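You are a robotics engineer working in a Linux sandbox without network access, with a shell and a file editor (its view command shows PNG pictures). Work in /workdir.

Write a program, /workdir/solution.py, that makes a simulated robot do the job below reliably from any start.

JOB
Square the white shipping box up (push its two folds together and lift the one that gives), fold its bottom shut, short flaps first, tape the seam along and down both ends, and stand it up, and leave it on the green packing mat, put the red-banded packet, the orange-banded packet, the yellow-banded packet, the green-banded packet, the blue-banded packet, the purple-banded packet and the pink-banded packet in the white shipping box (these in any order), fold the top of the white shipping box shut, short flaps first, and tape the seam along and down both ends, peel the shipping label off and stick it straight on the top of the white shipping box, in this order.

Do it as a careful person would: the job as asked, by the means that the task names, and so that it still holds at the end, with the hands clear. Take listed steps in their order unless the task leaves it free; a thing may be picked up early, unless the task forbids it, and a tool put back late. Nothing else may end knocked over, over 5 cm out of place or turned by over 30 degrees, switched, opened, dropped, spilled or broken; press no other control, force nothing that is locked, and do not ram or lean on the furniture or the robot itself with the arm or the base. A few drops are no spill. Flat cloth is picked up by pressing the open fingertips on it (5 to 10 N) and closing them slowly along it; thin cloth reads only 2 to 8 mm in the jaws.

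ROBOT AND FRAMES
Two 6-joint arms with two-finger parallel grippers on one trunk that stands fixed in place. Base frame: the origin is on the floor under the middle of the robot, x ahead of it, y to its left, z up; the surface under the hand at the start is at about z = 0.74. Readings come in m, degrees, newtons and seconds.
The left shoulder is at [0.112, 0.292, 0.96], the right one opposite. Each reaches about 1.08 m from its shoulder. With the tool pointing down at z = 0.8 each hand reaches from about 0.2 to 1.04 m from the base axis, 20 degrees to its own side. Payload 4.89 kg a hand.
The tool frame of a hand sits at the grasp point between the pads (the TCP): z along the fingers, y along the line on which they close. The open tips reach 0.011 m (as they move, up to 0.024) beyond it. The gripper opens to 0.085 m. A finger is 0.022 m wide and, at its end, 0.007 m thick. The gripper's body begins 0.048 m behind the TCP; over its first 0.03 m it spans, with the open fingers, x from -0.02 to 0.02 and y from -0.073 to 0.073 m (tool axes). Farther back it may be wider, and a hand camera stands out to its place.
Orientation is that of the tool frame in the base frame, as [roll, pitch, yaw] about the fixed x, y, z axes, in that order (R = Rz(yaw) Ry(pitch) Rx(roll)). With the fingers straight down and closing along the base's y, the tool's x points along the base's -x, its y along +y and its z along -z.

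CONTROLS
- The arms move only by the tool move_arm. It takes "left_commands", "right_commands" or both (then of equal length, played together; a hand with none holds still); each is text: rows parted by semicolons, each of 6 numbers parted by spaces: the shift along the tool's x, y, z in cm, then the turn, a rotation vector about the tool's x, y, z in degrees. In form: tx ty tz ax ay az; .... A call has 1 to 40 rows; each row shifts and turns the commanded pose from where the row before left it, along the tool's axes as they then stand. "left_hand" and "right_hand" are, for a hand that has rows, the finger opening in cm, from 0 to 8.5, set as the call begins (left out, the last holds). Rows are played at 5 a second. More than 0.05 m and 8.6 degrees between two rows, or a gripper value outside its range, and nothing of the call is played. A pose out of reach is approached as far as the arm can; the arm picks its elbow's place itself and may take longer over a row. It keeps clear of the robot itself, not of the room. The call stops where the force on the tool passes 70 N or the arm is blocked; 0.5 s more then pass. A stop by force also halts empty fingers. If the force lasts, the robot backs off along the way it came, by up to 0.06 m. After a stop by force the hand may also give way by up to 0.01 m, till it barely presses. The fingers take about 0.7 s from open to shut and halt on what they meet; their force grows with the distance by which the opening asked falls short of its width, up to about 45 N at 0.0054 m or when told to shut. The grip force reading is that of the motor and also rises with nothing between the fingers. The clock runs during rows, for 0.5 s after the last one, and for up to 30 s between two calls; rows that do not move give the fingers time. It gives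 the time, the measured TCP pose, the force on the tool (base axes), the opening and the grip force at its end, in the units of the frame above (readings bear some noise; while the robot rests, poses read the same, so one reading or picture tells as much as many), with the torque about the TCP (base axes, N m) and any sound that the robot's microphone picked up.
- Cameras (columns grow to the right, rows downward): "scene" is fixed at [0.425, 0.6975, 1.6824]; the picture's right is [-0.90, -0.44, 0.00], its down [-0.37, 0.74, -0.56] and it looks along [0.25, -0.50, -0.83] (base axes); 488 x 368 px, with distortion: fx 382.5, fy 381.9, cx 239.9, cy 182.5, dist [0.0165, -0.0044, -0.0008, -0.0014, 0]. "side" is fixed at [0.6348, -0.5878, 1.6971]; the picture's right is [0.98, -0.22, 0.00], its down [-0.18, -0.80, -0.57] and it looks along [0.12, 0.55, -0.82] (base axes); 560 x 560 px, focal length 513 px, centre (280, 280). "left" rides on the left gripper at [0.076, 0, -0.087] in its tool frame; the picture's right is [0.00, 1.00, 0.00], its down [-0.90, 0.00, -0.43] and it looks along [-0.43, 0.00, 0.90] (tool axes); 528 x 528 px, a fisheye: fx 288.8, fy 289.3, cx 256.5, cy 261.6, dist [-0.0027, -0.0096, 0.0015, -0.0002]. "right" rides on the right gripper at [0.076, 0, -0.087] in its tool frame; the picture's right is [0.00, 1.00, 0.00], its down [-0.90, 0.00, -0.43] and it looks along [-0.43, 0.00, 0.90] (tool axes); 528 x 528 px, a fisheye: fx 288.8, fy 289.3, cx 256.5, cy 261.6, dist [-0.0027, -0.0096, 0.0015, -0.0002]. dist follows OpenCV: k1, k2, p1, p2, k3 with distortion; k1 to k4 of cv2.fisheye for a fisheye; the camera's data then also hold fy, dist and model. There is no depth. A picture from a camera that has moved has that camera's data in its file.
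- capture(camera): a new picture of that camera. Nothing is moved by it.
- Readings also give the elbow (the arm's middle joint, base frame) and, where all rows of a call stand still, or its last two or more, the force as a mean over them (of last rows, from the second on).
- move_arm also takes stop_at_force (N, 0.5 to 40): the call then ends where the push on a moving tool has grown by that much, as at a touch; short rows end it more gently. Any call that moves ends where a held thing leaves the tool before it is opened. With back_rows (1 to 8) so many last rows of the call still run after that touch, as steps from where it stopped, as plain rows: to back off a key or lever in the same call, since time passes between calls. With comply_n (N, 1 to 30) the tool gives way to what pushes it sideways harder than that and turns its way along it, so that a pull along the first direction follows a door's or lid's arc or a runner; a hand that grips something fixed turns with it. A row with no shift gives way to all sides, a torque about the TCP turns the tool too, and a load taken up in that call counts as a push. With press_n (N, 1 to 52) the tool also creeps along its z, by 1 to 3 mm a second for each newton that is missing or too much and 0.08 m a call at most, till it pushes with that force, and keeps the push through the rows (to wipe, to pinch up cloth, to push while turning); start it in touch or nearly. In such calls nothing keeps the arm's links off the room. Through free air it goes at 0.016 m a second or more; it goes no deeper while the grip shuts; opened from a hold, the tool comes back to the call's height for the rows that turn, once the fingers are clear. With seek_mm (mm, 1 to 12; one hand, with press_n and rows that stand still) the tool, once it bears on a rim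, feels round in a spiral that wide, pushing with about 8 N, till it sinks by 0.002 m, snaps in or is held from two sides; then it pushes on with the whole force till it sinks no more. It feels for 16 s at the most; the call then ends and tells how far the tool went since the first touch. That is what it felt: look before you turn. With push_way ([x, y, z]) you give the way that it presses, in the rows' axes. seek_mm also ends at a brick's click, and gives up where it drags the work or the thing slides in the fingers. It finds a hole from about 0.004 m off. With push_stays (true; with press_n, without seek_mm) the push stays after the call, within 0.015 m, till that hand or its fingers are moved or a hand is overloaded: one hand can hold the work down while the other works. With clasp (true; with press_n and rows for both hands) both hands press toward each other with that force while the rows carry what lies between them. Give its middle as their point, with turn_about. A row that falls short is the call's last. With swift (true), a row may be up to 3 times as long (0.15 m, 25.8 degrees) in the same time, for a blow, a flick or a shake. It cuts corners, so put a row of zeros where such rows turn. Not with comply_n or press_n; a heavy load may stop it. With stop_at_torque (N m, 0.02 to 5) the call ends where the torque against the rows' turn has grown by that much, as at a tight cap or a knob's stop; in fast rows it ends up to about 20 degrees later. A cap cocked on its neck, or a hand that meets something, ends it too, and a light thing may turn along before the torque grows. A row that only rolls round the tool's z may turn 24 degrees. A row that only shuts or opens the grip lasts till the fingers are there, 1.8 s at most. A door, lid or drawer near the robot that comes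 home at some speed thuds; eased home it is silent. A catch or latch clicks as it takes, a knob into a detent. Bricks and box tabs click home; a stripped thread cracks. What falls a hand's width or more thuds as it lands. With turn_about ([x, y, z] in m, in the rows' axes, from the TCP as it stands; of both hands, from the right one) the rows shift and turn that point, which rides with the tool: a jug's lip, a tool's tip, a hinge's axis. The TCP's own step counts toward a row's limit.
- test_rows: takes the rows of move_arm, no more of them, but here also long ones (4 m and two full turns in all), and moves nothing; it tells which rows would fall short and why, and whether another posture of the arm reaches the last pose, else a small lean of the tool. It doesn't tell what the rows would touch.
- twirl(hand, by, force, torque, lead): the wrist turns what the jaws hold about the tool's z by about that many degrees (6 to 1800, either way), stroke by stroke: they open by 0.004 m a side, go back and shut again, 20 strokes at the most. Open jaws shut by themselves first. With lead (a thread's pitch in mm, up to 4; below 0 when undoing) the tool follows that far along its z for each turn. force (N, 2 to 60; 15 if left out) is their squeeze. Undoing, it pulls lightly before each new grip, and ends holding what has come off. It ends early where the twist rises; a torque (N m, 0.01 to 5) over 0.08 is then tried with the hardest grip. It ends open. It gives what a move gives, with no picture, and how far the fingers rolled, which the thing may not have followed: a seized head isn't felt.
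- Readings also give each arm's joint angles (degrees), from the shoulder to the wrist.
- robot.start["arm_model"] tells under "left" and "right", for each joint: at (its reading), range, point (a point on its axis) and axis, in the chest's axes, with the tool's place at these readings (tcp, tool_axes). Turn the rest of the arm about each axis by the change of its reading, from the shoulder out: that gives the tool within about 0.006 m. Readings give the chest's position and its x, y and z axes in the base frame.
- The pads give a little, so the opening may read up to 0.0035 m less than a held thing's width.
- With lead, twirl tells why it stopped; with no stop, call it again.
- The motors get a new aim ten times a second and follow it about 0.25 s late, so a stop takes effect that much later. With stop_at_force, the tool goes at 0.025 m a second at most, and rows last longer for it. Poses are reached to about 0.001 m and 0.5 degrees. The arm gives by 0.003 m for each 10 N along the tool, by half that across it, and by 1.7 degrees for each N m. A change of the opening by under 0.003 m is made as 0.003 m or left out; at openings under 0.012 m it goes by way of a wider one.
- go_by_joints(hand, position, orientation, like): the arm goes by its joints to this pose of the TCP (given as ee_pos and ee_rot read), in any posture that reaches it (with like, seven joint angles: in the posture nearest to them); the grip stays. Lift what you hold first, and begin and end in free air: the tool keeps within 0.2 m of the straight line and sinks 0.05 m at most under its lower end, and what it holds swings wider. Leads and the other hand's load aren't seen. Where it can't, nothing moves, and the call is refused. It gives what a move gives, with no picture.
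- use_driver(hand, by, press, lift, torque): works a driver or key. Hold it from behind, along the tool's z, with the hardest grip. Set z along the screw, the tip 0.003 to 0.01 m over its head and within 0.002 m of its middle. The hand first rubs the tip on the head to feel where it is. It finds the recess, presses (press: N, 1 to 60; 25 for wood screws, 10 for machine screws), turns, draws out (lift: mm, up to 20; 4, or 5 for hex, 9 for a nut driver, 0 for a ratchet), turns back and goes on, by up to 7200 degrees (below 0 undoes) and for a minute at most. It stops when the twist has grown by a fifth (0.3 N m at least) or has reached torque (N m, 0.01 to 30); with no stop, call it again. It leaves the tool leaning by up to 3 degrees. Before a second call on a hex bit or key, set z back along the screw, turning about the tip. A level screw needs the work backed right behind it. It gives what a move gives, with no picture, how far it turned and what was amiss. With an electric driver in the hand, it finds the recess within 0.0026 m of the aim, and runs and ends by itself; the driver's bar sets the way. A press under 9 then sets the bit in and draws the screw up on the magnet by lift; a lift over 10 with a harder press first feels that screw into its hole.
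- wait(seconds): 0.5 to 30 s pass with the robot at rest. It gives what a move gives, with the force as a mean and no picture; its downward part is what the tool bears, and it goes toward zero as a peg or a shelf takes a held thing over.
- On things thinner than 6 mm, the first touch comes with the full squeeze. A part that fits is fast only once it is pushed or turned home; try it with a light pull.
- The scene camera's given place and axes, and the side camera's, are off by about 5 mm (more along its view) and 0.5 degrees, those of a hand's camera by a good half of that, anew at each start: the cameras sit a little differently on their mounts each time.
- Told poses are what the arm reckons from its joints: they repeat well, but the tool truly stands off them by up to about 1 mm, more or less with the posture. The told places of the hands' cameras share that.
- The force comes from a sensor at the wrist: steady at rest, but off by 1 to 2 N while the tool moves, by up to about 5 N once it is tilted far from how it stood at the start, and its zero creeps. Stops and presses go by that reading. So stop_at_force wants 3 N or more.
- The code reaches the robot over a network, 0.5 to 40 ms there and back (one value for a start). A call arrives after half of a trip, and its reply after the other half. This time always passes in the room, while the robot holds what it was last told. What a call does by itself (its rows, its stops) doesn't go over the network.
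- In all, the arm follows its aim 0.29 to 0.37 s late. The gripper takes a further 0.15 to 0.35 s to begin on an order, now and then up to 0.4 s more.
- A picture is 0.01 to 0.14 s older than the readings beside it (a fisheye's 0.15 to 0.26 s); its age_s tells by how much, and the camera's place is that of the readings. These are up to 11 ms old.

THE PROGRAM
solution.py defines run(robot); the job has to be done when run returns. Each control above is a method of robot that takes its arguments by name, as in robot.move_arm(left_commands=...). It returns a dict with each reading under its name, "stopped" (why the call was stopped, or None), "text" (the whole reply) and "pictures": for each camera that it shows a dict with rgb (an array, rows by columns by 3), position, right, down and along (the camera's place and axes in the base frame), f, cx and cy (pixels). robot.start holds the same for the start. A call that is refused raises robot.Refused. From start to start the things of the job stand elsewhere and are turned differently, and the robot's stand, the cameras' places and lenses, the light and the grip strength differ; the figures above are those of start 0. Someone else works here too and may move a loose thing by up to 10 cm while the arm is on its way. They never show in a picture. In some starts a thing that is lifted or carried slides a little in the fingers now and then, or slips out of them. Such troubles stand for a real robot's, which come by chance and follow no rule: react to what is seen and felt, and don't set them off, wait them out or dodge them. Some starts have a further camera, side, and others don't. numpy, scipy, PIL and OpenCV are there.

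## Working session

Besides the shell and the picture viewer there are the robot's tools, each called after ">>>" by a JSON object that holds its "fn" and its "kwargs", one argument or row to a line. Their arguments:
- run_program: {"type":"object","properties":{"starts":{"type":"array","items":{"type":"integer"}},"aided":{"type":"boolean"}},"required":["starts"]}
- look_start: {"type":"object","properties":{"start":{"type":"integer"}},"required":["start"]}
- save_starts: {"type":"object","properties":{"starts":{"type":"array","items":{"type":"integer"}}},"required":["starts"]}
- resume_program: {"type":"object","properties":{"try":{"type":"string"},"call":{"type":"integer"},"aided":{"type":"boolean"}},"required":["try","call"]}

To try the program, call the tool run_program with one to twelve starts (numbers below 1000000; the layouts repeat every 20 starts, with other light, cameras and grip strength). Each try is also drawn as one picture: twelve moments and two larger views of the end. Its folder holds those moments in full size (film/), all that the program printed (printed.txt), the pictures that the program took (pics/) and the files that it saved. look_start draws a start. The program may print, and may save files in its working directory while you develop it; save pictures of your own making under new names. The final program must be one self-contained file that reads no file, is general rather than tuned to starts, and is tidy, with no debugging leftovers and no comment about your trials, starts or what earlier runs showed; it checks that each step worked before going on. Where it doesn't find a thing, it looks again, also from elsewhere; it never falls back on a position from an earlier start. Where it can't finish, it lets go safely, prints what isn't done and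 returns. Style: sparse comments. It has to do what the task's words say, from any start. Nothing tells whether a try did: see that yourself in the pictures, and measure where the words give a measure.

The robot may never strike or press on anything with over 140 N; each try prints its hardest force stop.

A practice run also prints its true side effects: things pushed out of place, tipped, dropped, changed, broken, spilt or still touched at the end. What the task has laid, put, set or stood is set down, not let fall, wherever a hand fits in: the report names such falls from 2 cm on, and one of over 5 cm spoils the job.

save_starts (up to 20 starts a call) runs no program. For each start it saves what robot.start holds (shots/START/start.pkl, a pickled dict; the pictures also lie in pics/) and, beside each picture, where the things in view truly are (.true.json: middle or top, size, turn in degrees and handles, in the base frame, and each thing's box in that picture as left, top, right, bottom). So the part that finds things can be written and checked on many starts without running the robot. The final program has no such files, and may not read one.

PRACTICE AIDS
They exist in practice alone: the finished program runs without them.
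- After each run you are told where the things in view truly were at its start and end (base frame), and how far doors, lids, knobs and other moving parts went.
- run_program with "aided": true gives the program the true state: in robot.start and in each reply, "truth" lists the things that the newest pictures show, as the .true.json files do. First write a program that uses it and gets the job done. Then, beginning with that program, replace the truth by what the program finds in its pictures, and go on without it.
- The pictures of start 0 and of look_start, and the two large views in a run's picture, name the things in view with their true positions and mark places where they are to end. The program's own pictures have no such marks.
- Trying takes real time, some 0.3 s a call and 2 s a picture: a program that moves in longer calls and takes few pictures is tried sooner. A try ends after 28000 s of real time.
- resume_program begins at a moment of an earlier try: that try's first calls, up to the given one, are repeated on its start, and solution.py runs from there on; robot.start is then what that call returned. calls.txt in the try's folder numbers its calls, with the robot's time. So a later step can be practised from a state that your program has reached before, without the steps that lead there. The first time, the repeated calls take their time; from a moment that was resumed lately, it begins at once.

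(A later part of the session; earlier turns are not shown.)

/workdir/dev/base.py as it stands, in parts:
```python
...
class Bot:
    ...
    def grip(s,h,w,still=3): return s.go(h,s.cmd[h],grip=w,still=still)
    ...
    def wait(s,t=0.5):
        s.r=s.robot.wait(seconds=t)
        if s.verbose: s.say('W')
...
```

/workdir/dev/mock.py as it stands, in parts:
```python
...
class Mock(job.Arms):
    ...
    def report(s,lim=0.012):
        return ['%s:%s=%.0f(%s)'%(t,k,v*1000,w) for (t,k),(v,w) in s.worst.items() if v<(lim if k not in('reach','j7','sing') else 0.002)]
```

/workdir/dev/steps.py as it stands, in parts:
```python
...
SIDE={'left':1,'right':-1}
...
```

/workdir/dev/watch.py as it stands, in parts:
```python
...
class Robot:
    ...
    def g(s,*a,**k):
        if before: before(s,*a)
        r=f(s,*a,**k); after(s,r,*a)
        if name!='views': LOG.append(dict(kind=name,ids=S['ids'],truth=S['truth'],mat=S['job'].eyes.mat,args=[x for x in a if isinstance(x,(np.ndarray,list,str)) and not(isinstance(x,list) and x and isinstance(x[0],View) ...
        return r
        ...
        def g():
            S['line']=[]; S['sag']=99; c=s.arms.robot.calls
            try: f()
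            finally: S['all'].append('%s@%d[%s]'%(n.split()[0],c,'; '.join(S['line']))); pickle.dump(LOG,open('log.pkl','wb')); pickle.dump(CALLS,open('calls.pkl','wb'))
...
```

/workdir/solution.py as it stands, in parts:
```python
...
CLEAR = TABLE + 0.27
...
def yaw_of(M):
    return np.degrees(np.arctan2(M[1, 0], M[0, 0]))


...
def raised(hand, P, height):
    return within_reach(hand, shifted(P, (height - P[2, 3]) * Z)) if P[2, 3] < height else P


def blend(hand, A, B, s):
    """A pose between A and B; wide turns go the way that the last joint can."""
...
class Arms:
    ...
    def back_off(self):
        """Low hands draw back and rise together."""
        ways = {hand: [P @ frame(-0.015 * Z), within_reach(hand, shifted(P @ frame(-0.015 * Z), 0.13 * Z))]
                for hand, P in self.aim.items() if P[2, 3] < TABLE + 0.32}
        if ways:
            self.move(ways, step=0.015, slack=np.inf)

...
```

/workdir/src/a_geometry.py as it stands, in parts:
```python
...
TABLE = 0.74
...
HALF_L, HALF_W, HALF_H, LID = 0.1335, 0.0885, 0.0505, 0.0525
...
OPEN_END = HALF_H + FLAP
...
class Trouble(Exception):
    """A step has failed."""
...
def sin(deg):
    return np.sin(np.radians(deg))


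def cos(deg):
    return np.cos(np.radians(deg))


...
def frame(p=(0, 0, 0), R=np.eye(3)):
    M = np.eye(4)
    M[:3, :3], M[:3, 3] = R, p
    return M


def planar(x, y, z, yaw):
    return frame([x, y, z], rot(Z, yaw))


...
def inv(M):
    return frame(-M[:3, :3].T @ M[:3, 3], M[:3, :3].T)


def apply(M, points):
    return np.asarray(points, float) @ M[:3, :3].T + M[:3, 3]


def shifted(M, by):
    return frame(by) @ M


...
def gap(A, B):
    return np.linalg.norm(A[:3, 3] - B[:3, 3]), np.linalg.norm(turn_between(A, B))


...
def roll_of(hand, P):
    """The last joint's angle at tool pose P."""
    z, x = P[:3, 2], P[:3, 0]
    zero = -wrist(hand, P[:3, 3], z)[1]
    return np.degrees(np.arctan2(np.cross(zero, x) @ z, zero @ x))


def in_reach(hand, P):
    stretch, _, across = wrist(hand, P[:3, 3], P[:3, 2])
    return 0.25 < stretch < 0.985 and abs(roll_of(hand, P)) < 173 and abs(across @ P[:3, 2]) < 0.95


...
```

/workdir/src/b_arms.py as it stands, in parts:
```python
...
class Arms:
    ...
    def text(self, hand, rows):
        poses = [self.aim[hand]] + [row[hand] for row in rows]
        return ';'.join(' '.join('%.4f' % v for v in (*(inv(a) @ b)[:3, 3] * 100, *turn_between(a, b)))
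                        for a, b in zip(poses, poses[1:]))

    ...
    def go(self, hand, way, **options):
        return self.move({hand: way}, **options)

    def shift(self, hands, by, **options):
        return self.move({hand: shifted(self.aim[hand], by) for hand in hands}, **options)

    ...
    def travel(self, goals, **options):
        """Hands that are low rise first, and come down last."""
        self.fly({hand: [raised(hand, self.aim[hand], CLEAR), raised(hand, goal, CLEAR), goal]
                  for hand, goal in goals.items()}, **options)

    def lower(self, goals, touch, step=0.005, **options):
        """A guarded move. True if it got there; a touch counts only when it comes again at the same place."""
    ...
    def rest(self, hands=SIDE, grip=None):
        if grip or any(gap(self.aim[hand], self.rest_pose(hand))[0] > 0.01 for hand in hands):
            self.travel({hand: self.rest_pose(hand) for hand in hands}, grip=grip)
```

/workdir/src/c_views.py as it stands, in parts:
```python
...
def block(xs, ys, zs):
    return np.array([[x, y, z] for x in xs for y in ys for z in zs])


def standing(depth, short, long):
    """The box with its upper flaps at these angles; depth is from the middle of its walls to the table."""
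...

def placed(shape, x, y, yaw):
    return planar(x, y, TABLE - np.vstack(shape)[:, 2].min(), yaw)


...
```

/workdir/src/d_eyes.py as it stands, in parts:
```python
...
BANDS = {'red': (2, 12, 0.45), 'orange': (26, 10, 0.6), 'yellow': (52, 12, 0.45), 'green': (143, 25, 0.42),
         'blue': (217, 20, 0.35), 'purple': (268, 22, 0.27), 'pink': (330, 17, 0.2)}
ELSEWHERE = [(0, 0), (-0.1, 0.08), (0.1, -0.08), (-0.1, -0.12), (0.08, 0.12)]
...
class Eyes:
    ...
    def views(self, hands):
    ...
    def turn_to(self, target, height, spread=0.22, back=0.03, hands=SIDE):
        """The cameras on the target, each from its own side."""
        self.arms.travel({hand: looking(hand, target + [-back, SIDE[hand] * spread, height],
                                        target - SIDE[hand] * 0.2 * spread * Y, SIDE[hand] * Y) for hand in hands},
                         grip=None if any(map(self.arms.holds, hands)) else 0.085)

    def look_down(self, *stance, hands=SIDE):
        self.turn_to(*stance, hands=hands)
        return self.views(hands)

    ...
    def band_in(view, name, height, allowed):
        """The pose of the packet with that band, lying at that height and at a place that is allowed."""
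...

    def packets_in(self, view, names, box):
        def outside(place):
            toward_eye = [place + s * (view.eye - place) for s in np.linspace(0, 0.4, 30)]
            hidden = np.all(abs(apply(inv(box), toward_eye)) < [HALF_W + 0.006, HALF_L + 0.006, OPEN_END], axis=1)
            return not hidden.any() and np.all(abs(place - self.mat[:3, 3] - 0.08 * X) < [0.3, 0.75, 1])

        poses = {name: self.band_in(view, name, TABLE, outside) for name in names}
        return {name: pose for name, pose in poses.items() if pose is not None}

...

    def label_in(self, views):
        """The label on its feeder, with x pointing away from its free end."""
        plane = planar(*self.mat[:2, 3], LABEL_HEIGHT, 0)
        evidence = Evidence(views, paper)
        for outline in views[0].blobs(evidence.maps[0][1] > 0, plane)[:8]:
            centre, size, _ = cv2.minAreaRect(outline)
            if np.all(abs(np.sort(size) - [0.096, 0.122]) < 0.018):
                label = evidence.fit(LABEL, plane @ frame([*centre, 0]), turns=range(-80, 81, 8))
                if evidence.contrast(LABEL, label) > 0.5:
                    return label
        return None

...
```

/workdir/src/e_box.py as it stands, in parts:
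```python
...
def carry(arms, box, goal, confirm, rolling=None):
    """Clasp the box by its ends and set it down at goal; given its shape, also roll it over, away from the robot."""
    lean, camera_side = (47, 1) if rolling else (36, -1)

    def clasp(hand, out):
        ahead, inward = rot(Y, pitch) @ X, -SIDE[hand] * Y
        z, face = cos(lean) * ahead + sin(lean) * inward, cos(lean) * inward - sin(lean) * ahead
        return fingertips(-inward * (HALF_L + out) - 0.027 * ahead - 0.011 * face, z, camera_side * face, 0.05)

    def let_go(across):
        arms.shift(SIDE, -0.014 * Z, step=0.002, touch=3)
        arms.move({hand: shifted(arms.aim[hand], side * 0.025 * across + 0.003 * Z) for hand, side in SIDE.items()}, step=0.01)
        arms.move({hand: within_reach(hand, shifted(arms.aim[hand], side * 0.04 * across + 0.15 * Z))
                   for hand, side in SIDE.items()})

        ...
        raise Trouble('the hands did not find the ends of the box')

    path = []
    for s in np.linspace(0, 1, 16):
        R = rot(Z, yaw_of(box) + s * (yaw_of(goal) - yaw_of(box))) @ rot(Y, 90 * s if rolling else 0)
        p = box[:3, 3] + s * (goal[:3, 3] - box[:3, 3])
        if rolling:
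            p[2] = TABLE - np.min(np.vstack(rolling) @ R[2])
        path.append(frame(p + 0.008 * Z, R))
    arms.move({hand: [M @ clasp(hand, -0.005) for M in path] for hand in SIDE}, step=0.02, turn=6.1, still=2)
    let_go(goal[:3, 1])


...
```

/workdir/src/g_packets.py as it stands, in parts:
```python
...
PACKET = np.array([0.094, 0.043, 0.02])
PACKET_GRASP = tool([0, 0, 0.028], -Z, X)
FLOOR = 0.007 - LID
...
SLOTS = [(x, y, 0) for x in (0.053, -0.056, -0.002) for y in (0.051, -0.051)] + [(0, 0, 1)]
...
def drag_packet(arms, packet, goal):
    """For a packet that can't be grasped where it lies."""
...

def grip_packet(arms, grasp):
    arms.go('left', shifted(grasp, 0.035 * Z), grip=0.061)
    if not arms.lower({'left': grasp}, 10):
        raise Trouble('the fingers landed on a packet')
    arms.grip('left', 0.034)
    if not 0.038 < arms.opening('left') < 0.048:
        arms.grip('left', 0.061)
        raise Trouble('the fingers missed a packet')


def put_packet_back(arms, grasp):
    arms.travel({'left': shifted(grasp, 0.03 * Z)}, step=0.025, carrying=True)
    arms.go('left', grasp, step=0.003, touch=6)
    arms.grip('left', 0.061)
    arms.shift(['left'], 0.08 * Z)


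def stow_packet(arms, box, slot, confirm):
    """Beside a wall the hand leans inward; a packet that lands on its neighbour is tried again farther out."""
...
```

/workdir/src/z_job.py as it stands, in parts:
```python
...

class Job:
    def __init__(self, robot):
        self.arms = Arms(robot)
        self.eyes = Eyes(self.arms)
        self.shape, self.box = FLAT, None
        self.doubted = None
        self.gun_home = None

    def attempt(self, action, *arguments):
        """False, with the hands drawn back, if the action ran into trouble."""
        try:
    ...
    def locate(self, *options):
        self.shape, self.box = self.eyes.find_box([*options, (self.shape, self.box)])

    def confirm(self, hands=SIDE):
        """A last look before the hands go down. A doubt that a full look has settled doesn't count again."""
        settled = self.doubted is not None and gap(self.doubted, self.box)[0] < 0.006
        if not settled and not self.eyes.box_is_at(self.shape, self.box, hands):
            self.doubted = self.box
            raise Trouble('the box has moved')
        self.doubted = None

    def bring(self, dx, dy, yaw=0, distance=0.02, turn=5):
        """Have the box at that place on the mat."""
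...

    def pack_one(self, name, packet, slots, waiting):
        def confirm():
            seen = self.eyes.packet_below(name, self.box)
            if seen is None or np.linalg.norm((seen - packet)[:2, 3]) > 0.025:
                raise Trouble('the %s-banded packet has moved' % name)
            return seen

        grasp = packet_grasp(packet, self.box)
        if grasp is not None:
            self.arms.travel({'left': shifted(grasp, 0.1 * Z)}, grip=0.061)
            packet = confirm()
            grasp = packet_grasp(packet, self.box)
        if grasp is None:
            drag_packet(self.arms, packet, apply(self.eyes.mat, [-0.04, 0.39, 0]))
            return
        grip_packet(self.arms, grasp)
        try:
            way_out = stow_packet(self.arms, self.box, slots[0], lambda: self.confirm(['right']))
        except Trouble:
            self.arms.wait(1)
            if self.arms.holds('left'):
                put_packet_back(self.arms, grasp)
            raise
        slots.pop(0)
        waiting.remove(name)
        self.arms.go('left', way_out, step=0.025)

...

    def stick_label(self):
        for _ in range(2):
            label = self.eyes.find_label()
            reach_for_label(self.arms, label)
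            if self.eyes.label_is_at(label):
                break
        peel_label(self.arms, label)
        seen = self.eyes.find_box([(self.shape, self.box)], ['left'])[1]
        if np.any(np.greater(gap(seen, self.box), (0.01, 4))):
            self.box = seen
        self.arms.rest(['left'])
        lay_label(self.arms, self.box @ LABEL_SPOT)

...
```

View /workdir/runs/072_start4006/film.png

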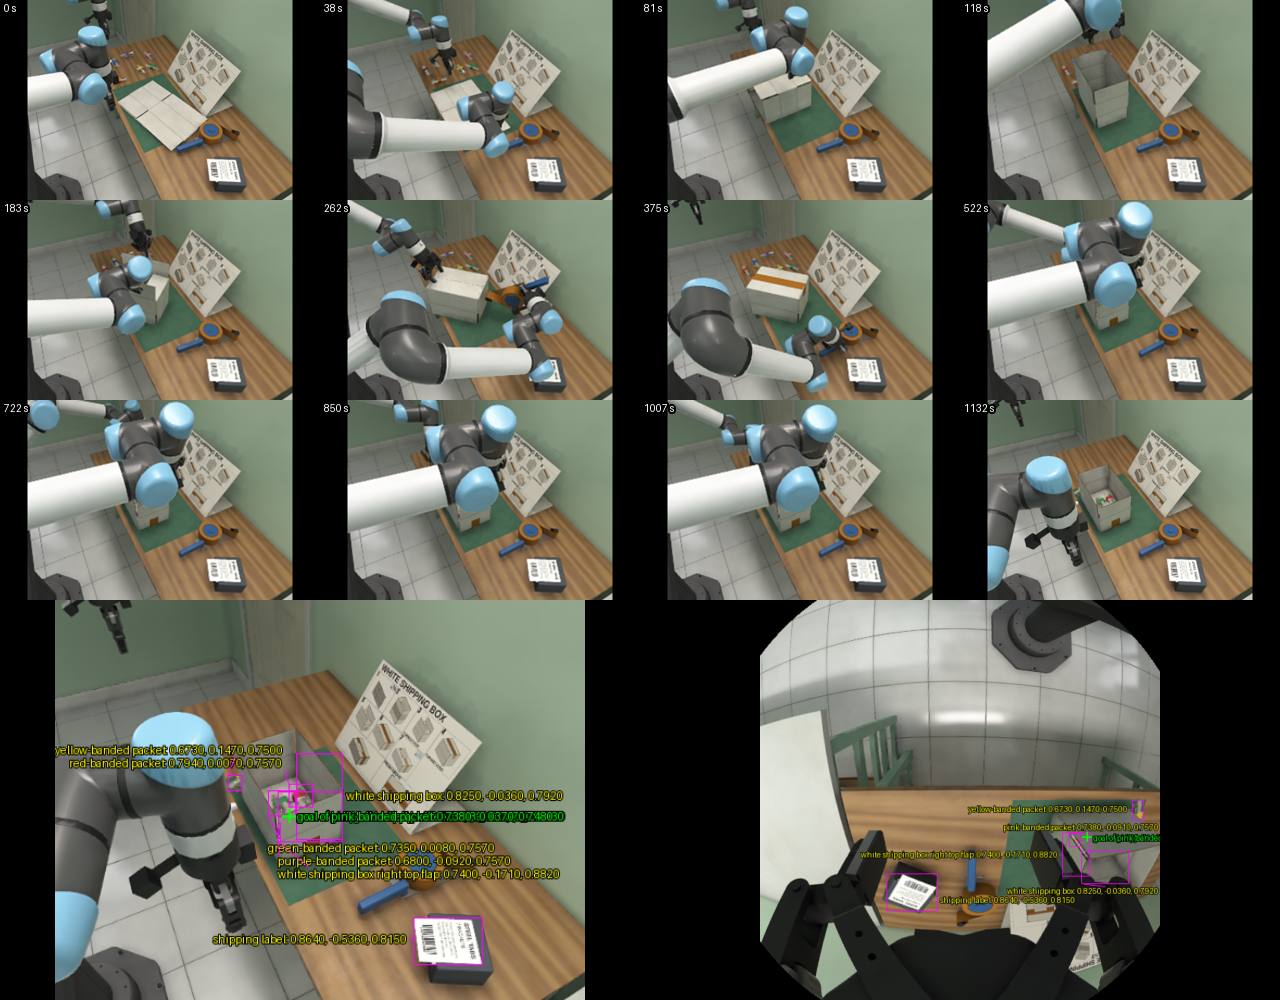

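```bash
cd /workdir && python3 - <<'E'
import glob
from PIL import Image, ImageDraw
rs=[r for r in sorted(glob.glob('runs/072_*')) if '4006' not in r]
W=Image.new('RGB',(4*400,3*302))
for k,r in enumerate(rs):
    im=Image.open(r+'/film.png').convert('RGB').crop((55,600,585,1000)).resize((400,302),Image.LANCZOS)
    ImageDraw.Draw(im).text((3,3),r[14:],fill=(255,255,0)); W.paste(im,(k%4*400,k//4*302))
W.save('v/m.png')
E
cat runs/072_*/printed.txt | sort | uniq -c; cat dev/mock.py | head -70; cat dev/mockrun.py | head -40
```

```text
      1 Given up: not in the box: the packets banded yellow. Not done: put the packets in, fold its top shut, tape its top, stick the label on.
     13 Setback: the fingers found no room behind a packet
      1 Setback: the load slipped out of the fingers
"""Kinematic stand-in: plays the motion code without the simulator, reports reach and clearances."""
import sys; sys.path.insert(0,'/workdir/dev')
import job
from job import *
import col
class Mock(job.Arms):
    def __init__(s,mat):
        s.aim={h:s.rest_pose(h) for h in SIDE}; s.sounds=[]; s.w={h:0.085 for h in SIDE}; s.mat=mat; s.tag=''; s.worst={}; s.q={h:None for h in SIDE}; s.gun=None; s.n=0; s.width=0.022; s.ticks=0
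    def force(s,h): s.ticks+=1; return np.zeros(3)
    def opening(s,h): return s.width
    def wait(s,t): pass
    def press(s,*a): return 0
    def can_reach(s,h,way): return all(in_reach(h,P) for P in way) and not(way[0][2,3]<1 and abs(turn_between(way[0],way[-1])).max()>35 and np.linalg.norm(turn_between(way[0],way[-1]))>42)
    def note(s,k,v,why=''):
        k=(s.tag,k)
        if k not in s.worst or v<s.worst[k][0]: s.worst[k]=(v,why)
    def pose(s,h): return s.aim[h]
    def move(s,ways,step=0.04,turn=7.5,grip=None,still=0,touch=None,carrying=False,**k):
        ways={h:[w] if isinstance(w,np.ndarray) else list(w) for h,w in ways.items()}
        for h in ways:
            if grip is not None: s.w[h]=grip
        for row in s.rows(ways,max(step,0.025),turn):
            s.aim.update(row); C={}
            for h in SIDE:
                P=s.aim[h]
                if h in row:
                    st,_,ac=wrist(h,P[:3,3],P[:3,2])
                    s.note('reach',0.99-st,h); s.note('j7',(175-abs(roll_of(h,P)))/1000,h); s.note('sing',0.96-abs(ac@P[:3,2]),h)
                    q,ok=col.solve(h,P,s.q[h]); s.q[h]=q if ok else None
                elif s.q[h] is None: s.q[h],_=col.solve(h,P)
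                if s.q[h] is None: continue
                C[h]=col.caps(h,s.q[h],s.w[h])
                if h=='right' and s.gun is not None: C[h]+=col.gun_caps(P@inv(s.gun))
                if h not in row: continue
                p,r,n=col.pts(C[h]); mx,my=s.mat
                def boxd(name,lo,hi,skip=()):
                    d=np.linalg.norm(np.maximum(np.maximum(np.array(lo)-p,p-np.array(hi)),0),axis=1)-r+np.isin(n,skip); s.note(name,d.min(),h+' '+n[d.argmin()])
                boxd('table',[mx-0.19,-1,0.7],[2,1,0.74],('fin','roller','plate','roll','handle') if 'seam' not in s.tag else ('fin',))
                boxd('body',[-0.3,-0.25,0],[0.148,0.25,0.815])
                if s.gun is None and 'gun' not in s.tag: boxd('gun',[mx-0.06,my-0.36,0.74],[mx+0.2,my-0.235,0.797])
                if 'label' not in s.tag: boxd('feeder',[mx-0.13,my-0.6,0.74],[mx+0.25,my-0.39,0.816])
                if 'packet' not in s.tag: boxd('packets',[mx-0.19,my+0.24,0.74],[mx+0.3,my+0.6,0.761])
                ok=np.abs(p[:,1]-my)<0.2+r; d=((mx+0.175-p[:,0])*cos(30)+(p[:,2]-0.74)*sin(30))-r+~ok+(p[:,2]>1.1); s.note('poster',d.min(),h+' '+n[d.argmin()])
            if len(C)==2: s.note('arms',*col.clear(C['left'],C['right']))
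        return False
    def report(s,lim=0.012):
        return ['%s:%s=%.0f(%s)'%(t,k,v*1000,w) for (t,k),(v,w) in s.worst.items() if v<(lim if k not in('reach','j7','sing') else 0.002)]
import sys; sys.path.insert(0,'/workdir/dev')
from mock import *
import json,glob
job.trace=lambda *a:None
SAG=float(sys.argv[1]); pv=frame(GUN_GRASP[:3,3]); HELD=pv@frame(R=rot(Y,-SAG))@inv(pv)@GUN_GRASP
class Fake(job.Eyes):
    def views(s,h): pass
    def find_mat(s): s.look_down(np.array([0.77,0,TABLE]),0.48,0.22,0.08)
    def find_box(s,c,hands=SIDE):
        shape,g=c[0]; top=g[2,3]+np.vstack(shape)[:,2].max()
        s.look_down(np.array([*g[:2,3],top]),np.interp(top-TABLE,[0,0.19],[0.42,0.29]),hands=hands); return c[0]
    def box_is_at(s,*a): return True
    def find_gun(s): s.arms.rest(['left']); s.look_down(apply(s.mat,[0.02,-0.31,0.04]),0.36,0.04,0.05,hands=['right']); s.arms.width=0.022; return s.gun_below()
    def gun_below(s): return s.mat@frame([-0.078,-0.327,GUN_HEIGHT])
    def hold_on_gun(s): return HELD
    def tape_is_whole(s,box): s.look_down(box[:3,3]+0.03*Z,0.2,0.32); return True
    def find_packets(s,names,box):
        s.arms.width=0.043; s.look_down(apply(s.mat,[0.03,0.37,0]),0.44,0.02,0.06,hands=['left'])
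        return {n:s.P[n] for n in names}
    def packet_below(s,n,box): return s.P[n]
    def find_label(s): s.arms.rest(['left']); s.look_down(apply(s.mat,[0.05,-0.47,0.075]),0.3,0.04,0.08,hands=['right']); return s.label_below()
    def label_is_at(s,l): return True
    def calibrate_on_gun(s): pass
    def label_below(s): t=s.T['shipping label']; return planar(*t['centre'][:2],LABEL_HEIGHT,t['yaw']+90)
    def label_is_on(s,spot): s.look_down(spot[:3,3],0.22,0.04,0.05,hands=['left']); return True
class M2(Mock):
    def force(s,h): s.ticks+=1; return SIDE[h]*np.array([-5,10.,0])*s.n
    def holds(s,h): return True
    def move(s,*a,**k): s.n+=1; return super().move(*a,**k)
orig={n:getattr(job,n) for n in 'carry drag_flat square_up fold_short_flaps fold_long_flaps reach_for_gun grip_gun lift_gun tape_seam put_gun_back drag_packet grip_packet stow_packet peel_label lay_label'.split()}
for st in map(int,sys.argv[2:]):
    T={}
    for f in glob.glob(f'/workdir/shots/{st}/pics/*.true.json'):
        for t in json.load(open(f))['things']: T[t['name']]=t
    mat=T['green packing mat']['top'][:2]
    J=Job.__new__(Job); J.arms=a=M2(mat); J.eyes=Fake(a); J.eyes.T=T; J.eyes.mat=planar(*mat,TABLE,0); J.shape=FLAT; J.doubted=J.gun_home=None
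    J.eyes.P={n:planar(*T[n+'-banded packet']['centre'][:2],TABLE,T[n+'-banded packet']['yaw']) for n in BANDS}
    def wrapfn(name):
        f=orig[name]
        def g(*x,**k):
```

View /workdir/v/m.png

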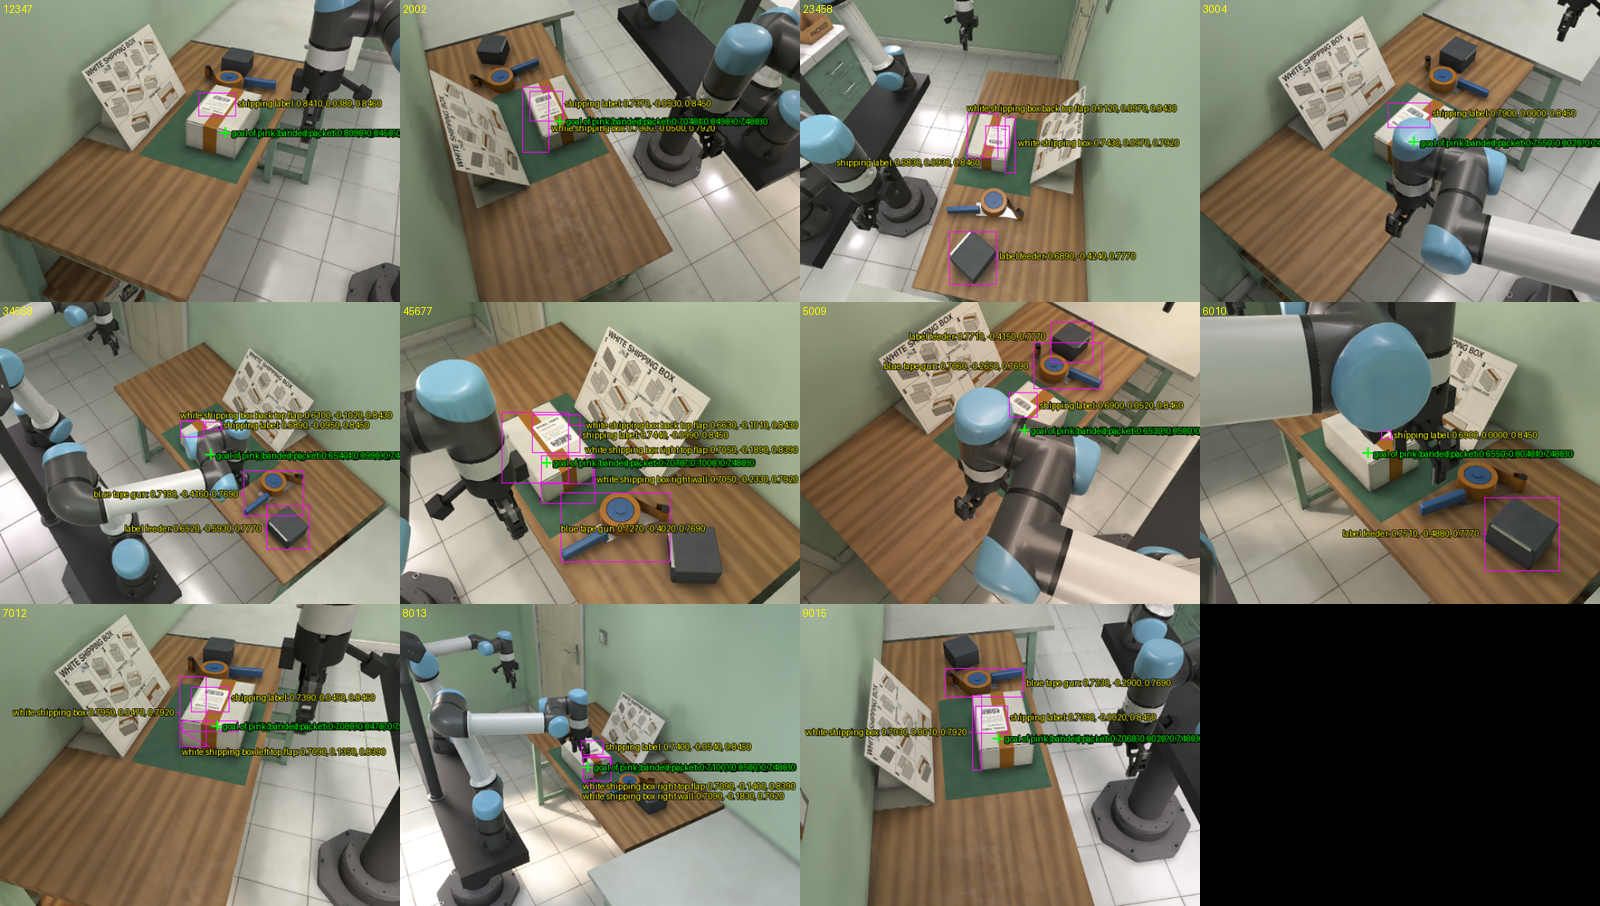

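```bash
cd /workdir && sed -n 1,60p dev/col.py | grep -n -A16 "def caps"; cat > /tmp/t1.py <<'E'
import sys; sys.path.insert(0,'/workdir/dev')
from mock import *
job.trace=lambda *a:None
class M2(Mock):
    def force(s,h): s.ticks+=1; return SIDE[h]*np.array([-5,10.,0])*s.n
    def holds(s,h): return True
    def move(s,*a,**k): s.n+=1; return super().move(*a,**k)
sh=standing(LID,0,0)
for mat in [(.698,-.1),(.848,.05),(.698,.1),(.798,-.05)]:
  for dx,dy in [(-.06,-.01),(-.06,-.025),(-.06,-.04),(-.1,.02)]:
    a=M2(mat); a.tag='carry'; b=placed(sh,mat[0]-.06,mat[1]+.02,0); g=placed(sh,mat[0]+dx,mat[1]+dy,0)
    carry(a,b,g,lambda:0); carry(a,g,b,lambda:0)
    e=Eyes(a); a.tag='packet'; a.rest(); e.turn_to(g[:3,3]+0.08*Z,0.34,0.34,hands=['right'])
    for s in SLOTS: a.go('left',stow_packet(a,g,s,lambda:0))
    print(mat,dx,dy,a.report(0.02))
E
python3 /tmp/t1.py
```

```text
4:def caps(h,q,w=0.0):
5-    A,P,W=KIN[h].fk(q,True); z=A[:3,2]; c=A[:3,3]-0.242*z
6-    off=(P[1]-P[0]); lat=unit(P[4]-P[3])
7-    L=[('up',P[1],P[2]+off,0.06),('elb',P[2]+off*1.15,P[2],0.06),('fore',P[2],P[3],0.045),('w1',P[3]-0.02*lat,P[4]+0.01*lat,0.045),
8-       ('w2',P[4],c+0.015*unit(c-P[4]),0.045),('w3',c-0.015*z,A[:3,3]-0.10*z,0.042),
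9-       ('kn',ap(A,[0,-0.045,-0.06]),ap(A,[0,0.045,-0.06]),0.025),
10-       ('cam',ap(A,[0.04,0,-0.12]),ap(A,[0.076,0,-0.092]),0.02),('cam2',ap(A,[-0.05,0,-0.125]),ap(A,[-0.05,0,-0.105]),0.022)]
11-    for s in (-1,1): L.append(('fin',ap(A,[0,s*(w/2+0.004),reach_tip(w)-0.011]),ap(A,[0,s*(0.015+w/2),-0.04]),0.011))
12-    return L
13-def gun_caps(G):
14-    return [('handle',ap(G,[-0.05,0,0]),ap(G,[0.07,0,0]),0.018),*[('roll',ap(G,[0.125+0.035*np.cos(a),0.026+0.035*np.sin(a),0]),ap(G,[0.125+0.035*np.cos(a+1.57),0.026+0.035*np.sin(a+1.57),0]),0.028) for a in (0,1.57,3.14,4.71)],
15-            ('plate',ap(G,[0.07,-0.01,-0.02]),ap(G,[0.225,-0.03,-0.02]),0.014),('roller',ap(G,[0.2325,-0.0355,-0.02]),ap(G,[0.2325,-0.0355,0.02]),0.012)]
16-ts=np.linspace(0,1,9)[:,None]
17-def pts(L): return np.concatenate([a+(b-a)*ts for _,a,b,_ in L]),np.repeat([r for *_,r in L],len(ts)),np.repeat([n for n,*_ in L],len(ts))
18-def clear(A,B):
19-    p,r,n=pts(A); q,s,m=pts(B)
20-    D=np.linalg.norm(p[:,None]-q[None],axis=2)-r[:,None]-s[None]; i,j=np.unravel_index(D.argmin(),D.shape)
(0.698, -0.1) -0.06 -0.01 []
(0.698, -0.1) -0.06 -0.025 []
(0.698, -0.1) -0.06 -0.04 []
(0.698, -0.1) -0.1 0.02 []
(0.848, 0.05) -0.06 -0.01 ['packet:reach=-6(left)']
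(0.848, 0.05) -0.06 -0.025 ['packet:reach=-15(left)']
(0.848, 0.05) -0.06 -0.04 ['packet:reach=-24(left)']
(0.848, 0.05) -0.1 0.02 []
(0.698, 0.1) -0.06 -0.01 []
(0.698, 0.1) -0.06 -0.025 []
(0.698, 0.1) -0.06 -0.04 []
(0.698, 0.1) -0.1 0.02 []
(0.798, -0.05) -0.06 -0.01 ['packet:reach=-18(left)']
(0.798, -0.05) -0.06 -0.025 ['packet:reach=-28(left)']
(0.798, -0.05) -0.06 -0.04 ['packet:reach=-39(left)']
(0.798, -0.05) -0.1 0.02 []
```

```bash
cd /workdir && cat > /tmp/t2.py <<'E'
import sys; sys.path.insert(0,'/workdir/dev')
from job import *
BACK=[-0.02,0.048,0.078,0.1,0.2]
HAND=np.array([[np.interp(b,BACK,[.011,.02,.03,.042,.046])*cos(t),np.interp(b,BACK,[.038,.068,.068,.042,.046])*sin(t),-b] for b in np.arange(-0.02,0.2,0.01) for t in range(0,360,30)]+block((-0.068,0.096),(-0.016,0.016),(-0.09,-0.11,-0.13)).tolist())
def beyond(p): return np.max(abs(p[...,:2])-[HALF_W,HALF_L],axis=-1)
rng=np.random.default_rng(0)
def sample(kind):
    while 1:
        yaw=rng.uniform(0,180) if kind!='mid' else rng.normal(90,30)
        if kind=='left': x,y=rng.uniform(-.1,.1),rng.uniform(.15,.22)
        elif kind=='in': x,y=rng.uniform(-.09,.09),rng.uniform(-.13,.13)
        else: x,y=rng.normal(0,.025),rng.normal(.03,.05)
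        P=planar(x,y,0,yaw); c=beyond(apply(P,block((-.047,.047),(-.0215,.0215),[0])))
        if (c.min()>0 if kind=='left' else c.max()<-.003): return P
def ok(P,leans):
    side=np.sign(beyond(P[:3,3]))
    for l in leans:
        for t in(0,180):
            G=P@frame(0.008*Z,Rotation.from_euler('xyz',np.add(l,[0,0,t]),degrees=True).as_matrix())@frame(-0.008*Z)@PACKET_GRASP
            h=apply(G,HAND); h=h[h[:,2]<.19]
            if (side*(beyond(h)+.002)).min()>.006: return True
    return False
for name,leans in dict(up=[(0,0,0)],ry=list(product((0,8,-8,16,-16),[0],(0,14,-14))),p9=list(product((0,8,-8,16,-16),(0,9,-9),(0,14,-14))),p20=list(product((0,8,-8,16,-16),(0,10,-10,20,-20),(0,14,-14))),p20y=list(product((0,8,-8,16,-16),(0,10,-10,20,-20),(0,12,-12,24,-24))),p35=list(product((0,8,-8,16,-16),(0,10,-10,20,-20,35,-35),(0,14,-14)))).items():
    print(name,{k:np.mean([ok(sample(k),leans) for _ in range(150)]).round(2) for k in('left','in','mid')})
E
python3 /tmp/t2.py; cat src/g_packets.py | sed -n 1,25p
```

```text
up {'left': np.float64(0.39), 'in': np.float64(0.16), 'mid': np.float64(0.37)}
ry {'left': np.float64(0.85), 'in': np.float64(0.51), 'mid': np.float64(0.79)}
p9 {'left': np.float64(0.92), 'in': np.float64(0.68), 'mid': np.float64(0.97)}
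p20 {'left': np.float64(0.95), 'in': np.float64(0.78), 'mid': np.float64(0.96)}
p20y {'left': np.float64(0.93), 'in': np.float64(0.81), 'mid': np.float64(0.99)}
p35 {'left': np.float64(0.93), 'in': np.float64(0.73), 'mid': np.float64(0.95)}
# ---------------------------------------------------------------- packets

PACKET = np.array([0.094, 0.043, 0.02])
PACKET_GRASP = tool([0, 0, 0.028], -Z, X)
FLOOR = 0.007 - LID
# Places in the box (across, along, layer): flat, and out of the way of the short flaps when these are bent in.
SLOTS = [(x, y, 0) for x in (0.053, -0.056, -0.002) for y in (0.051, -0.051)] + [(0, 0, 1)]


def packet_grasp(packet, box):
    """Of the two grasps across the packet, one that is in reach and keeps the hand off the box."""
    def room(P):
        outline = apply(inv(box) @ P, block((-0.04, 0.04), (-0.06, 0.06), [0]).tolist() + [[0.1, 0, 0]])
        return np.max(abs(outline[:, :2]) - [HALF_W, HALF_L], axis=1).min()

    options = [packet @ planar(0, 0, 0, turn) @ PACKET_GRASP for turn in (0, 180)]
    options = [P for P in options if in_reach('left', P) and in_reach('left', shifted(P, 0.1 * Z)) and room(P) > 0.003]
    return max(options, key=lambda P: 5000 * min(room(P), 0.04) - abs(roll_of('left', P)), default=None)


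def hook_behind(packet, goal):
    """A way to draw the packet, and the steepest pose in reach that has the fingers behind it."""
    for lean, aside, turn in product(range(24, 55, 3), (0, 12, -12, 24, -24), (0, 10, -10)):
        way = rot(Z, aside) @ unit((goal - packet[:3, 3]) * [1, 1, 0])
        z = -sin(lean) * way - cos(lean) * Z
```

```bash
cd /workdir && cp -r src dev/src071 && python3 - <<'E'
def sub(p,a,b):
    s=open(p).read(); assert s.count(a)==1,(p,a,s.count(a)); open(p,'w').write(s.replace(a,b))
def between(p,a,b,new):
    s=open(p).read(); i=s.index(a); j=s.index(b,i); open(p,'w').write(s[:i]+new+s[j:])

between('src/g_packets.py','\n\ndef packet_grasp','def hook_behind','''# Points round the fingers, knuckles and wrist, and on the camera's mount.
HAND = np.array([[np.interp(back, [0, 0.05, 0.1], [0.011, 0.02, 0.044]) * cos(turn),
                  np.interp(back, [-0.02, 0.05, 0.08, 0.1], [0.038, 0.068, 0.068, 0.044]) * sin(turn), -back]
                 for back in np.arange(-0.02, 0.2, 0.01) for turn in range(0, 360, 30)]
                + list(block((-0.068, 0.096), (-0.016, 0.016), (-0.07, -0.1, -0.13))))
LEANS = sorted(product((0, 8, -8, 15, -15), (0, 9, -9), (0, 14, -14)), key=lambda lean: np.abs(lean) @ [2, 2, 1])


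def packet_grasp(packet, box):
    """A grasp across the packet that is in reach and keeps the hand off the box; near a wall it leans a little."""
    beyond = beyond_walls(box, packet[:3, 3])

    def room(P):
        points = np.vstack([apply(P, HAND), apply(P, HAND - 0.1 * Z)])
        return np.min(np.sign(beyond) * beyond_walls(box, points[points[:, 2] < box[2, 3] + OPEN_END]))

    for lean in LEANS if beyond < 0.11 else LEANS[:1]:
        tips = frame(max(0.008, 0.003 + 0.037 * abs(sin(lean[0]))) * Z, Rotation.from_euler('xyz', lean, True).as_matrix())
        options = [packet @ tips @ planar(0, 0, -0.008, turn) @ PACKET_GRASP for turn in (0, 180)]
        options = [P for P in options if in_reach('left', P) and in_reach('left', shifted(P, 0.1 * Z)) and room(P) > 0.006]
        if options:
            return max(options, key=lambda P: 5000 * min(room(P), 0.04) - abs(roll_of('left', P)))
    return None


''')
between('src/g_packets.py','def grip_packet','    arms.grip(\'left\', 0.034)','''def grip_packet(arms, grasp):
    """The fingers stop higher if the packet lies on another."""
    arms.go('left', shifted(grasp, 0.1 * Z))
    if not arms.lower({'left': grasp}, 10):
        if arms.aim['left'][2, 3] > grasp[2, 3] + PACKET[2]:
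            raise Trouble('the hand met something above a packet')
        arms.shift(['left'], 0.004 * Z)
''')
between('src/d_eyes.py','    def packets_in(','    def label_in','''    def packets_in(self, view, names, box, side=1):
        """Those that lie outside the box (side 1) or in it (side -1)."""
        def in_sight(place):
            line = np.linspace(place, view.eye, 50)
            unhidden = np.all(side * beyond_walls(box, line[line[:, 2] < box[2, 3] + OPEN_END]) > 0.006)
            return unhidden and np.all(abs(place - self.mat[:3, 3] - 0.08 * X) < [0.3, 0.75, 1])

        poses = {name: self.band_in(view, name, TABLE if side > 0 else box[2, 3] + FLOOR, in_sight) for name in names}
        return {name: pose for name, pose in poses.items() if pose is not None}

    def find_packets(self, names, box):
        """Beside the mat, then in the box, then farther round."""
        places = [apply(self.mat, [0.03 + x, 0.37 + y, 0]) for x, y in ELSEWHERE + [(-0.17, -0.3), (0.1, -0.3)]]
        found = {}
        for place in [places[0], box[:3, 3] - LID * Z] + places[1:]:
            side = np.sign(beyond_walls(box, place))
            view, = self.look_down(place, 0.44, 0.02, 0.06 * (side > 0), hands=['left'])
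            found.update(self.packets_in(view, [name for name in names if name not in found], box, side))
            if len(found) == len(names):
                break
        return found

    def packet_below(self, name, packet, box):
        return self.packets_in(self.views(['left'])[0], [name], box, np.sign(beyond_walls(box, packet[:3, 3]))).get(name)

''')
s=open('src/c_views.py').read() if 'def placed' in open('src/c_views.py').read() else None
f='src/c_views.py' if s else 'src/d_eyes.py'
sub(f,'''def placed(shape''','''def beyond_walls(box, points):
    """How far points lie outside the standing box, seen from above; below zero inside it."""
    return np.max(abs(apply(inv(box), points)[..., :2]) - [HALF_W, HALF_L], axis=-1) + 0.002


def placed(shape''')
between('src/z_job.py','    def pack_one','    def stick_label','''    def pack_one(self, name, packet, slots, waiting, stubborn):
        grasp = packet_grasp(packet, self.box)
        if grasp is not None:
            self.arms.travel({'left': grasp @ frame(-0.1 * Z)}, grip=0.061)
            seen = self.eyes.packet_below(name, packet, self.box)
            if seen is None or gap(seen, packet)[0] > 0.025:
                raise Trouble('the %s-banded packet has moved' % name)
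            packet, grasp = seen, packet_grasp(seen, self.box)
        beyond = beyond_walls(self.box, packet[:3, 3])
        if grasp is None or stubborn:
            if beyond < 0:
                waiting.remove(name)
            elif beyond < 0.11 and self.packing_place != OUT_OF_THE_WAY:
                self.packing_place = OUT_OF_THE_WAY
            else:
                drag_packet(self.arms, packet, apply(self.eyes.mat, [-0.04, 0.39, 0]))
            return
        grip_packet(self.arms, grasp)
        try:
            way_out = stow_packet(self.arms, self.box, slots[0], lambda: self.confirm(['right']))
        except Trouble:
            self.arms.wait(1)
            if self.arms.holds('left'):
                put_packet_back(self.arms, grasp)
            raise
        slots.pop(0)
        waiting.remove(name)
        self.arms.go('left', way_out, step=0.025)

    def pack(self):
        """A packet that has slipped into the box is laid in its place first; one that gives trouble waits for the others."""
        def rank(name):
            return beyond_walls(self.box, packets[name][:3, 3]) > 0, tries[name], packets[name][0, 3]

        slots, waiting, packets, tries = list(SLOTS), list(BANDS), {}, dict.fromkeys(BANDS, 0)
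        while waiting:
            self.bring(*self.packing_place, 0, 0.03, 8)
            self.eyes.turn_to(self.box[:3, 3] + 0.08 * Z, 0.34, 0.34, hands=['right'])
            packets = packets or self.eyes.find_packets([name for name in waiting if tries[name] < 8], self.box)
            if not packets:
                raise Trouble('not in the box: the packets banded ' + ', '.join(waiting))
            name = min(packets, key=rank)
            tries[name] += 1
            if not self.attempt(self.pack_one, name, packets.pop(name), slots, waiting, tries[name] in (4, 6)):
                packets = {}
                self.locate()
        self.locate()

''')
sub('src/z_job.py','''class Job:''','''PACKING_PLACE, OUT_OF_THE_WAY = (-0.06, 0.02), (-0.09, -0.025)


class Job:''')
sub('src/z_job.py','''        self.gun_home = None

    def attempt''','''        self.gun_home = None
        self.packing_place = PACKING_PLACE

    def attempt''')
# slide the upright box
sub('src/e_box.py','''    """Clasp the box by its ends and set it down at goal; given its shape, also roll it over, away from the robot."""
''','''    """Clasp the box by its ends and take it to goal; given its shape, also roll it over, away from the robot.
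    Once it stands on its bottom it stays on the mat and is slid."""
    lift = 0.008 if box[2, 3] > TABLE + LID + 0.01 else 0
''')
sub('src/e_box.py','''        arms.shift(SIDE, -0.014 * Z, step=0.002, touch=3)
''','''        if lift:
            arms.shift(SIDE, -0.014 * Z, step=0.002, touch=3)
''')
sub('src/e_box.py','p + 0.008 * Z, R','p + lift * Z, R')
E
python3 dev/build.py; sed -i 's/for dx,dy in .*/for dx,dy in [(-.06,.02),(-.09,-.025)]:/; s/for mat in .*/for mat in [(.698,-.1),(.848,.05),(.698,.1),(.798,-.05),(.748,-.1),(.798,0)]:/' /tmp/t1.py; python3 /tmp/t1.py
```

```text
1372 lines; longest 130
(0.698, -0.1) -0.06 0.02 []
(0.698, -0.1) -0.09 -0.025 []
(0.848, 0.05) -0.06 0.02 []
(0.848, 0.05) -0.09 -0.025 []
(0.698, 0.1) -0.06 0.02 []
(0.698, 0.1) -0.09 -0.025 []
(0.798, -0.05) -0.06 0.02 []
(0.798, -0.05) -0.09 -0.025 ['packet:reach=2(left)']
(0.748, -0.1) -0.06 0.02 []
(0.748, -0.1) -0.09 -0.025 []
(0.798, 0) -0.06 0.02 []
(0.798, 0) -0.09 -0.025 []
```

```bash
cd /workdir && sed -i 's/\[(-0.17, -0.3), (0.1, -0.3)\]/[(0.1, -0.3), (-0.22, -0.3)]/' src/d_eyes.py && sed -i "s/; hook(Eyes,'packets_inside'.*//" dev/watch.py && cat > dev/drops.py <<'E'
"""Practice of the recovery: my own driver opens the fingers during a carry."""
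import watch,job
from watch import *
rng=None; done=set(); cur={}
_stow=job.stow_packet
def stow(arms,box,slot,confirm):
    global rng
    rng=rng or np.random.default_rng(int(arms.reply['clock']*1000))
    n=cur['name']
    if n not in done and rng.random()<0.7:
        done.add(n)
        x,y,layer=slot; laid=planar(x,y,FLOOR+layer*PACKET[2],-90 if y>=0 else 90)
        level=box@shifted(laid,[-x,-0.2*y,0.05])@PACKET_GRASP; over=raised('left',level,CLEAR); up=raised('left',arms.aim['left'],CLEAR)
        ss=np.linspace(0,1,60); P=[blend('left',up,over,s) for s in ss]; b=np.array([beyond_walls(box,p[:3,3]) for p in P]); u=rng.random()
        i=rng.choice(np.nonzero((b>-.02)&(b<.07))[0]) if u<.45 else rng.choice(np.nonzero(b>.07)[0]) if u<.6 else rng.choice(np.nonzero(b<-.02)[0]) if u<.85 else 59
        arms.go('left',[up,P[i]],step=0.025); arms.grip('left',0.061); arms.grip('left',0.034)
        cur['out'].append('DROP@%.0f'%(b[i]*1000)); raise Trouble('test drop')
    done.add(n)
    return _stow(arms,box,slot,confirm)
job.stow_packet=stow
_gp=job.grip_packet
def gp(arms,g):
    cur['out'].append('lean%.0f'%np.degrees(np.arccos(-g[2,2]))); _gp(arms,g)
job.grip_packet=gp
_one=Job.pack_one
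def one(s,name,packet,slots,waiting,stubborn):
    cur.update(name=name,out=[]); L=inv(s.box)@packet; n=len(slots); place=s.packing_place
    try: _one(s,name,packet,slots,waiting,stubborn)
    except Trouble as t: cur['out'].append(str(t)[:45] if 'test' not in str(t) else ''); raise
    else: cur['out'].append('ok' if len(slots)<n else 'LEFT IN' if name not in waiting else 'BOX AWAY' if place!=s.packing_place else 'drag')
    finally: S['line'].append('%s(%.0f,%.0f,%.0f) %s'%(name[:3],*L[:2,3]*1000,yaw_of(L),' '.join(o for o in cur['out'] if o and o!='lean0')))
Job.pack_one=one
def att(s,action,*a):
    try: action(*a); return True
    except Trouble as t:
        if action.__name__!='one': print('Setback:',t,s.arms.robot.calls)
        s.arms.back_off(); return False
Job.attempt=att
E
printf "import sys; sys.path.insert(0,'/workdir/dev')\nfrom drops import run\n" > solution.py; python3 -c "
import solution
from job import *
import time
box=planar(.7,0,TABLE+LID,0)
for p in [planar(.635,.184,TABLE,17),planar(.7,.4,TABLE,17),planar(.72,.05,TABLE+.007,60),planar(.7,.157,TABLE,0),planar(1.05,.4,TABLE,0)]:
    t=time.time(); g=packet_grasp(p,box); print(None if g is None else (g[:3,3],g[:3,2]),round(time.time()-t,2))
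"
```

```text
(array([0.6335, 0.189 , 0.7719]), array([ 0.0757, -0.2475, -0.9659])) 0.02
(array([0.7  , 0.4  , 0.768]), array([ 0.,  0., -1.])) 0.0
(array([0.72 , 0.05 , 0.775]), array([ 0.,  0., -1.])) 0.0
None 0.04
None 0.0
```

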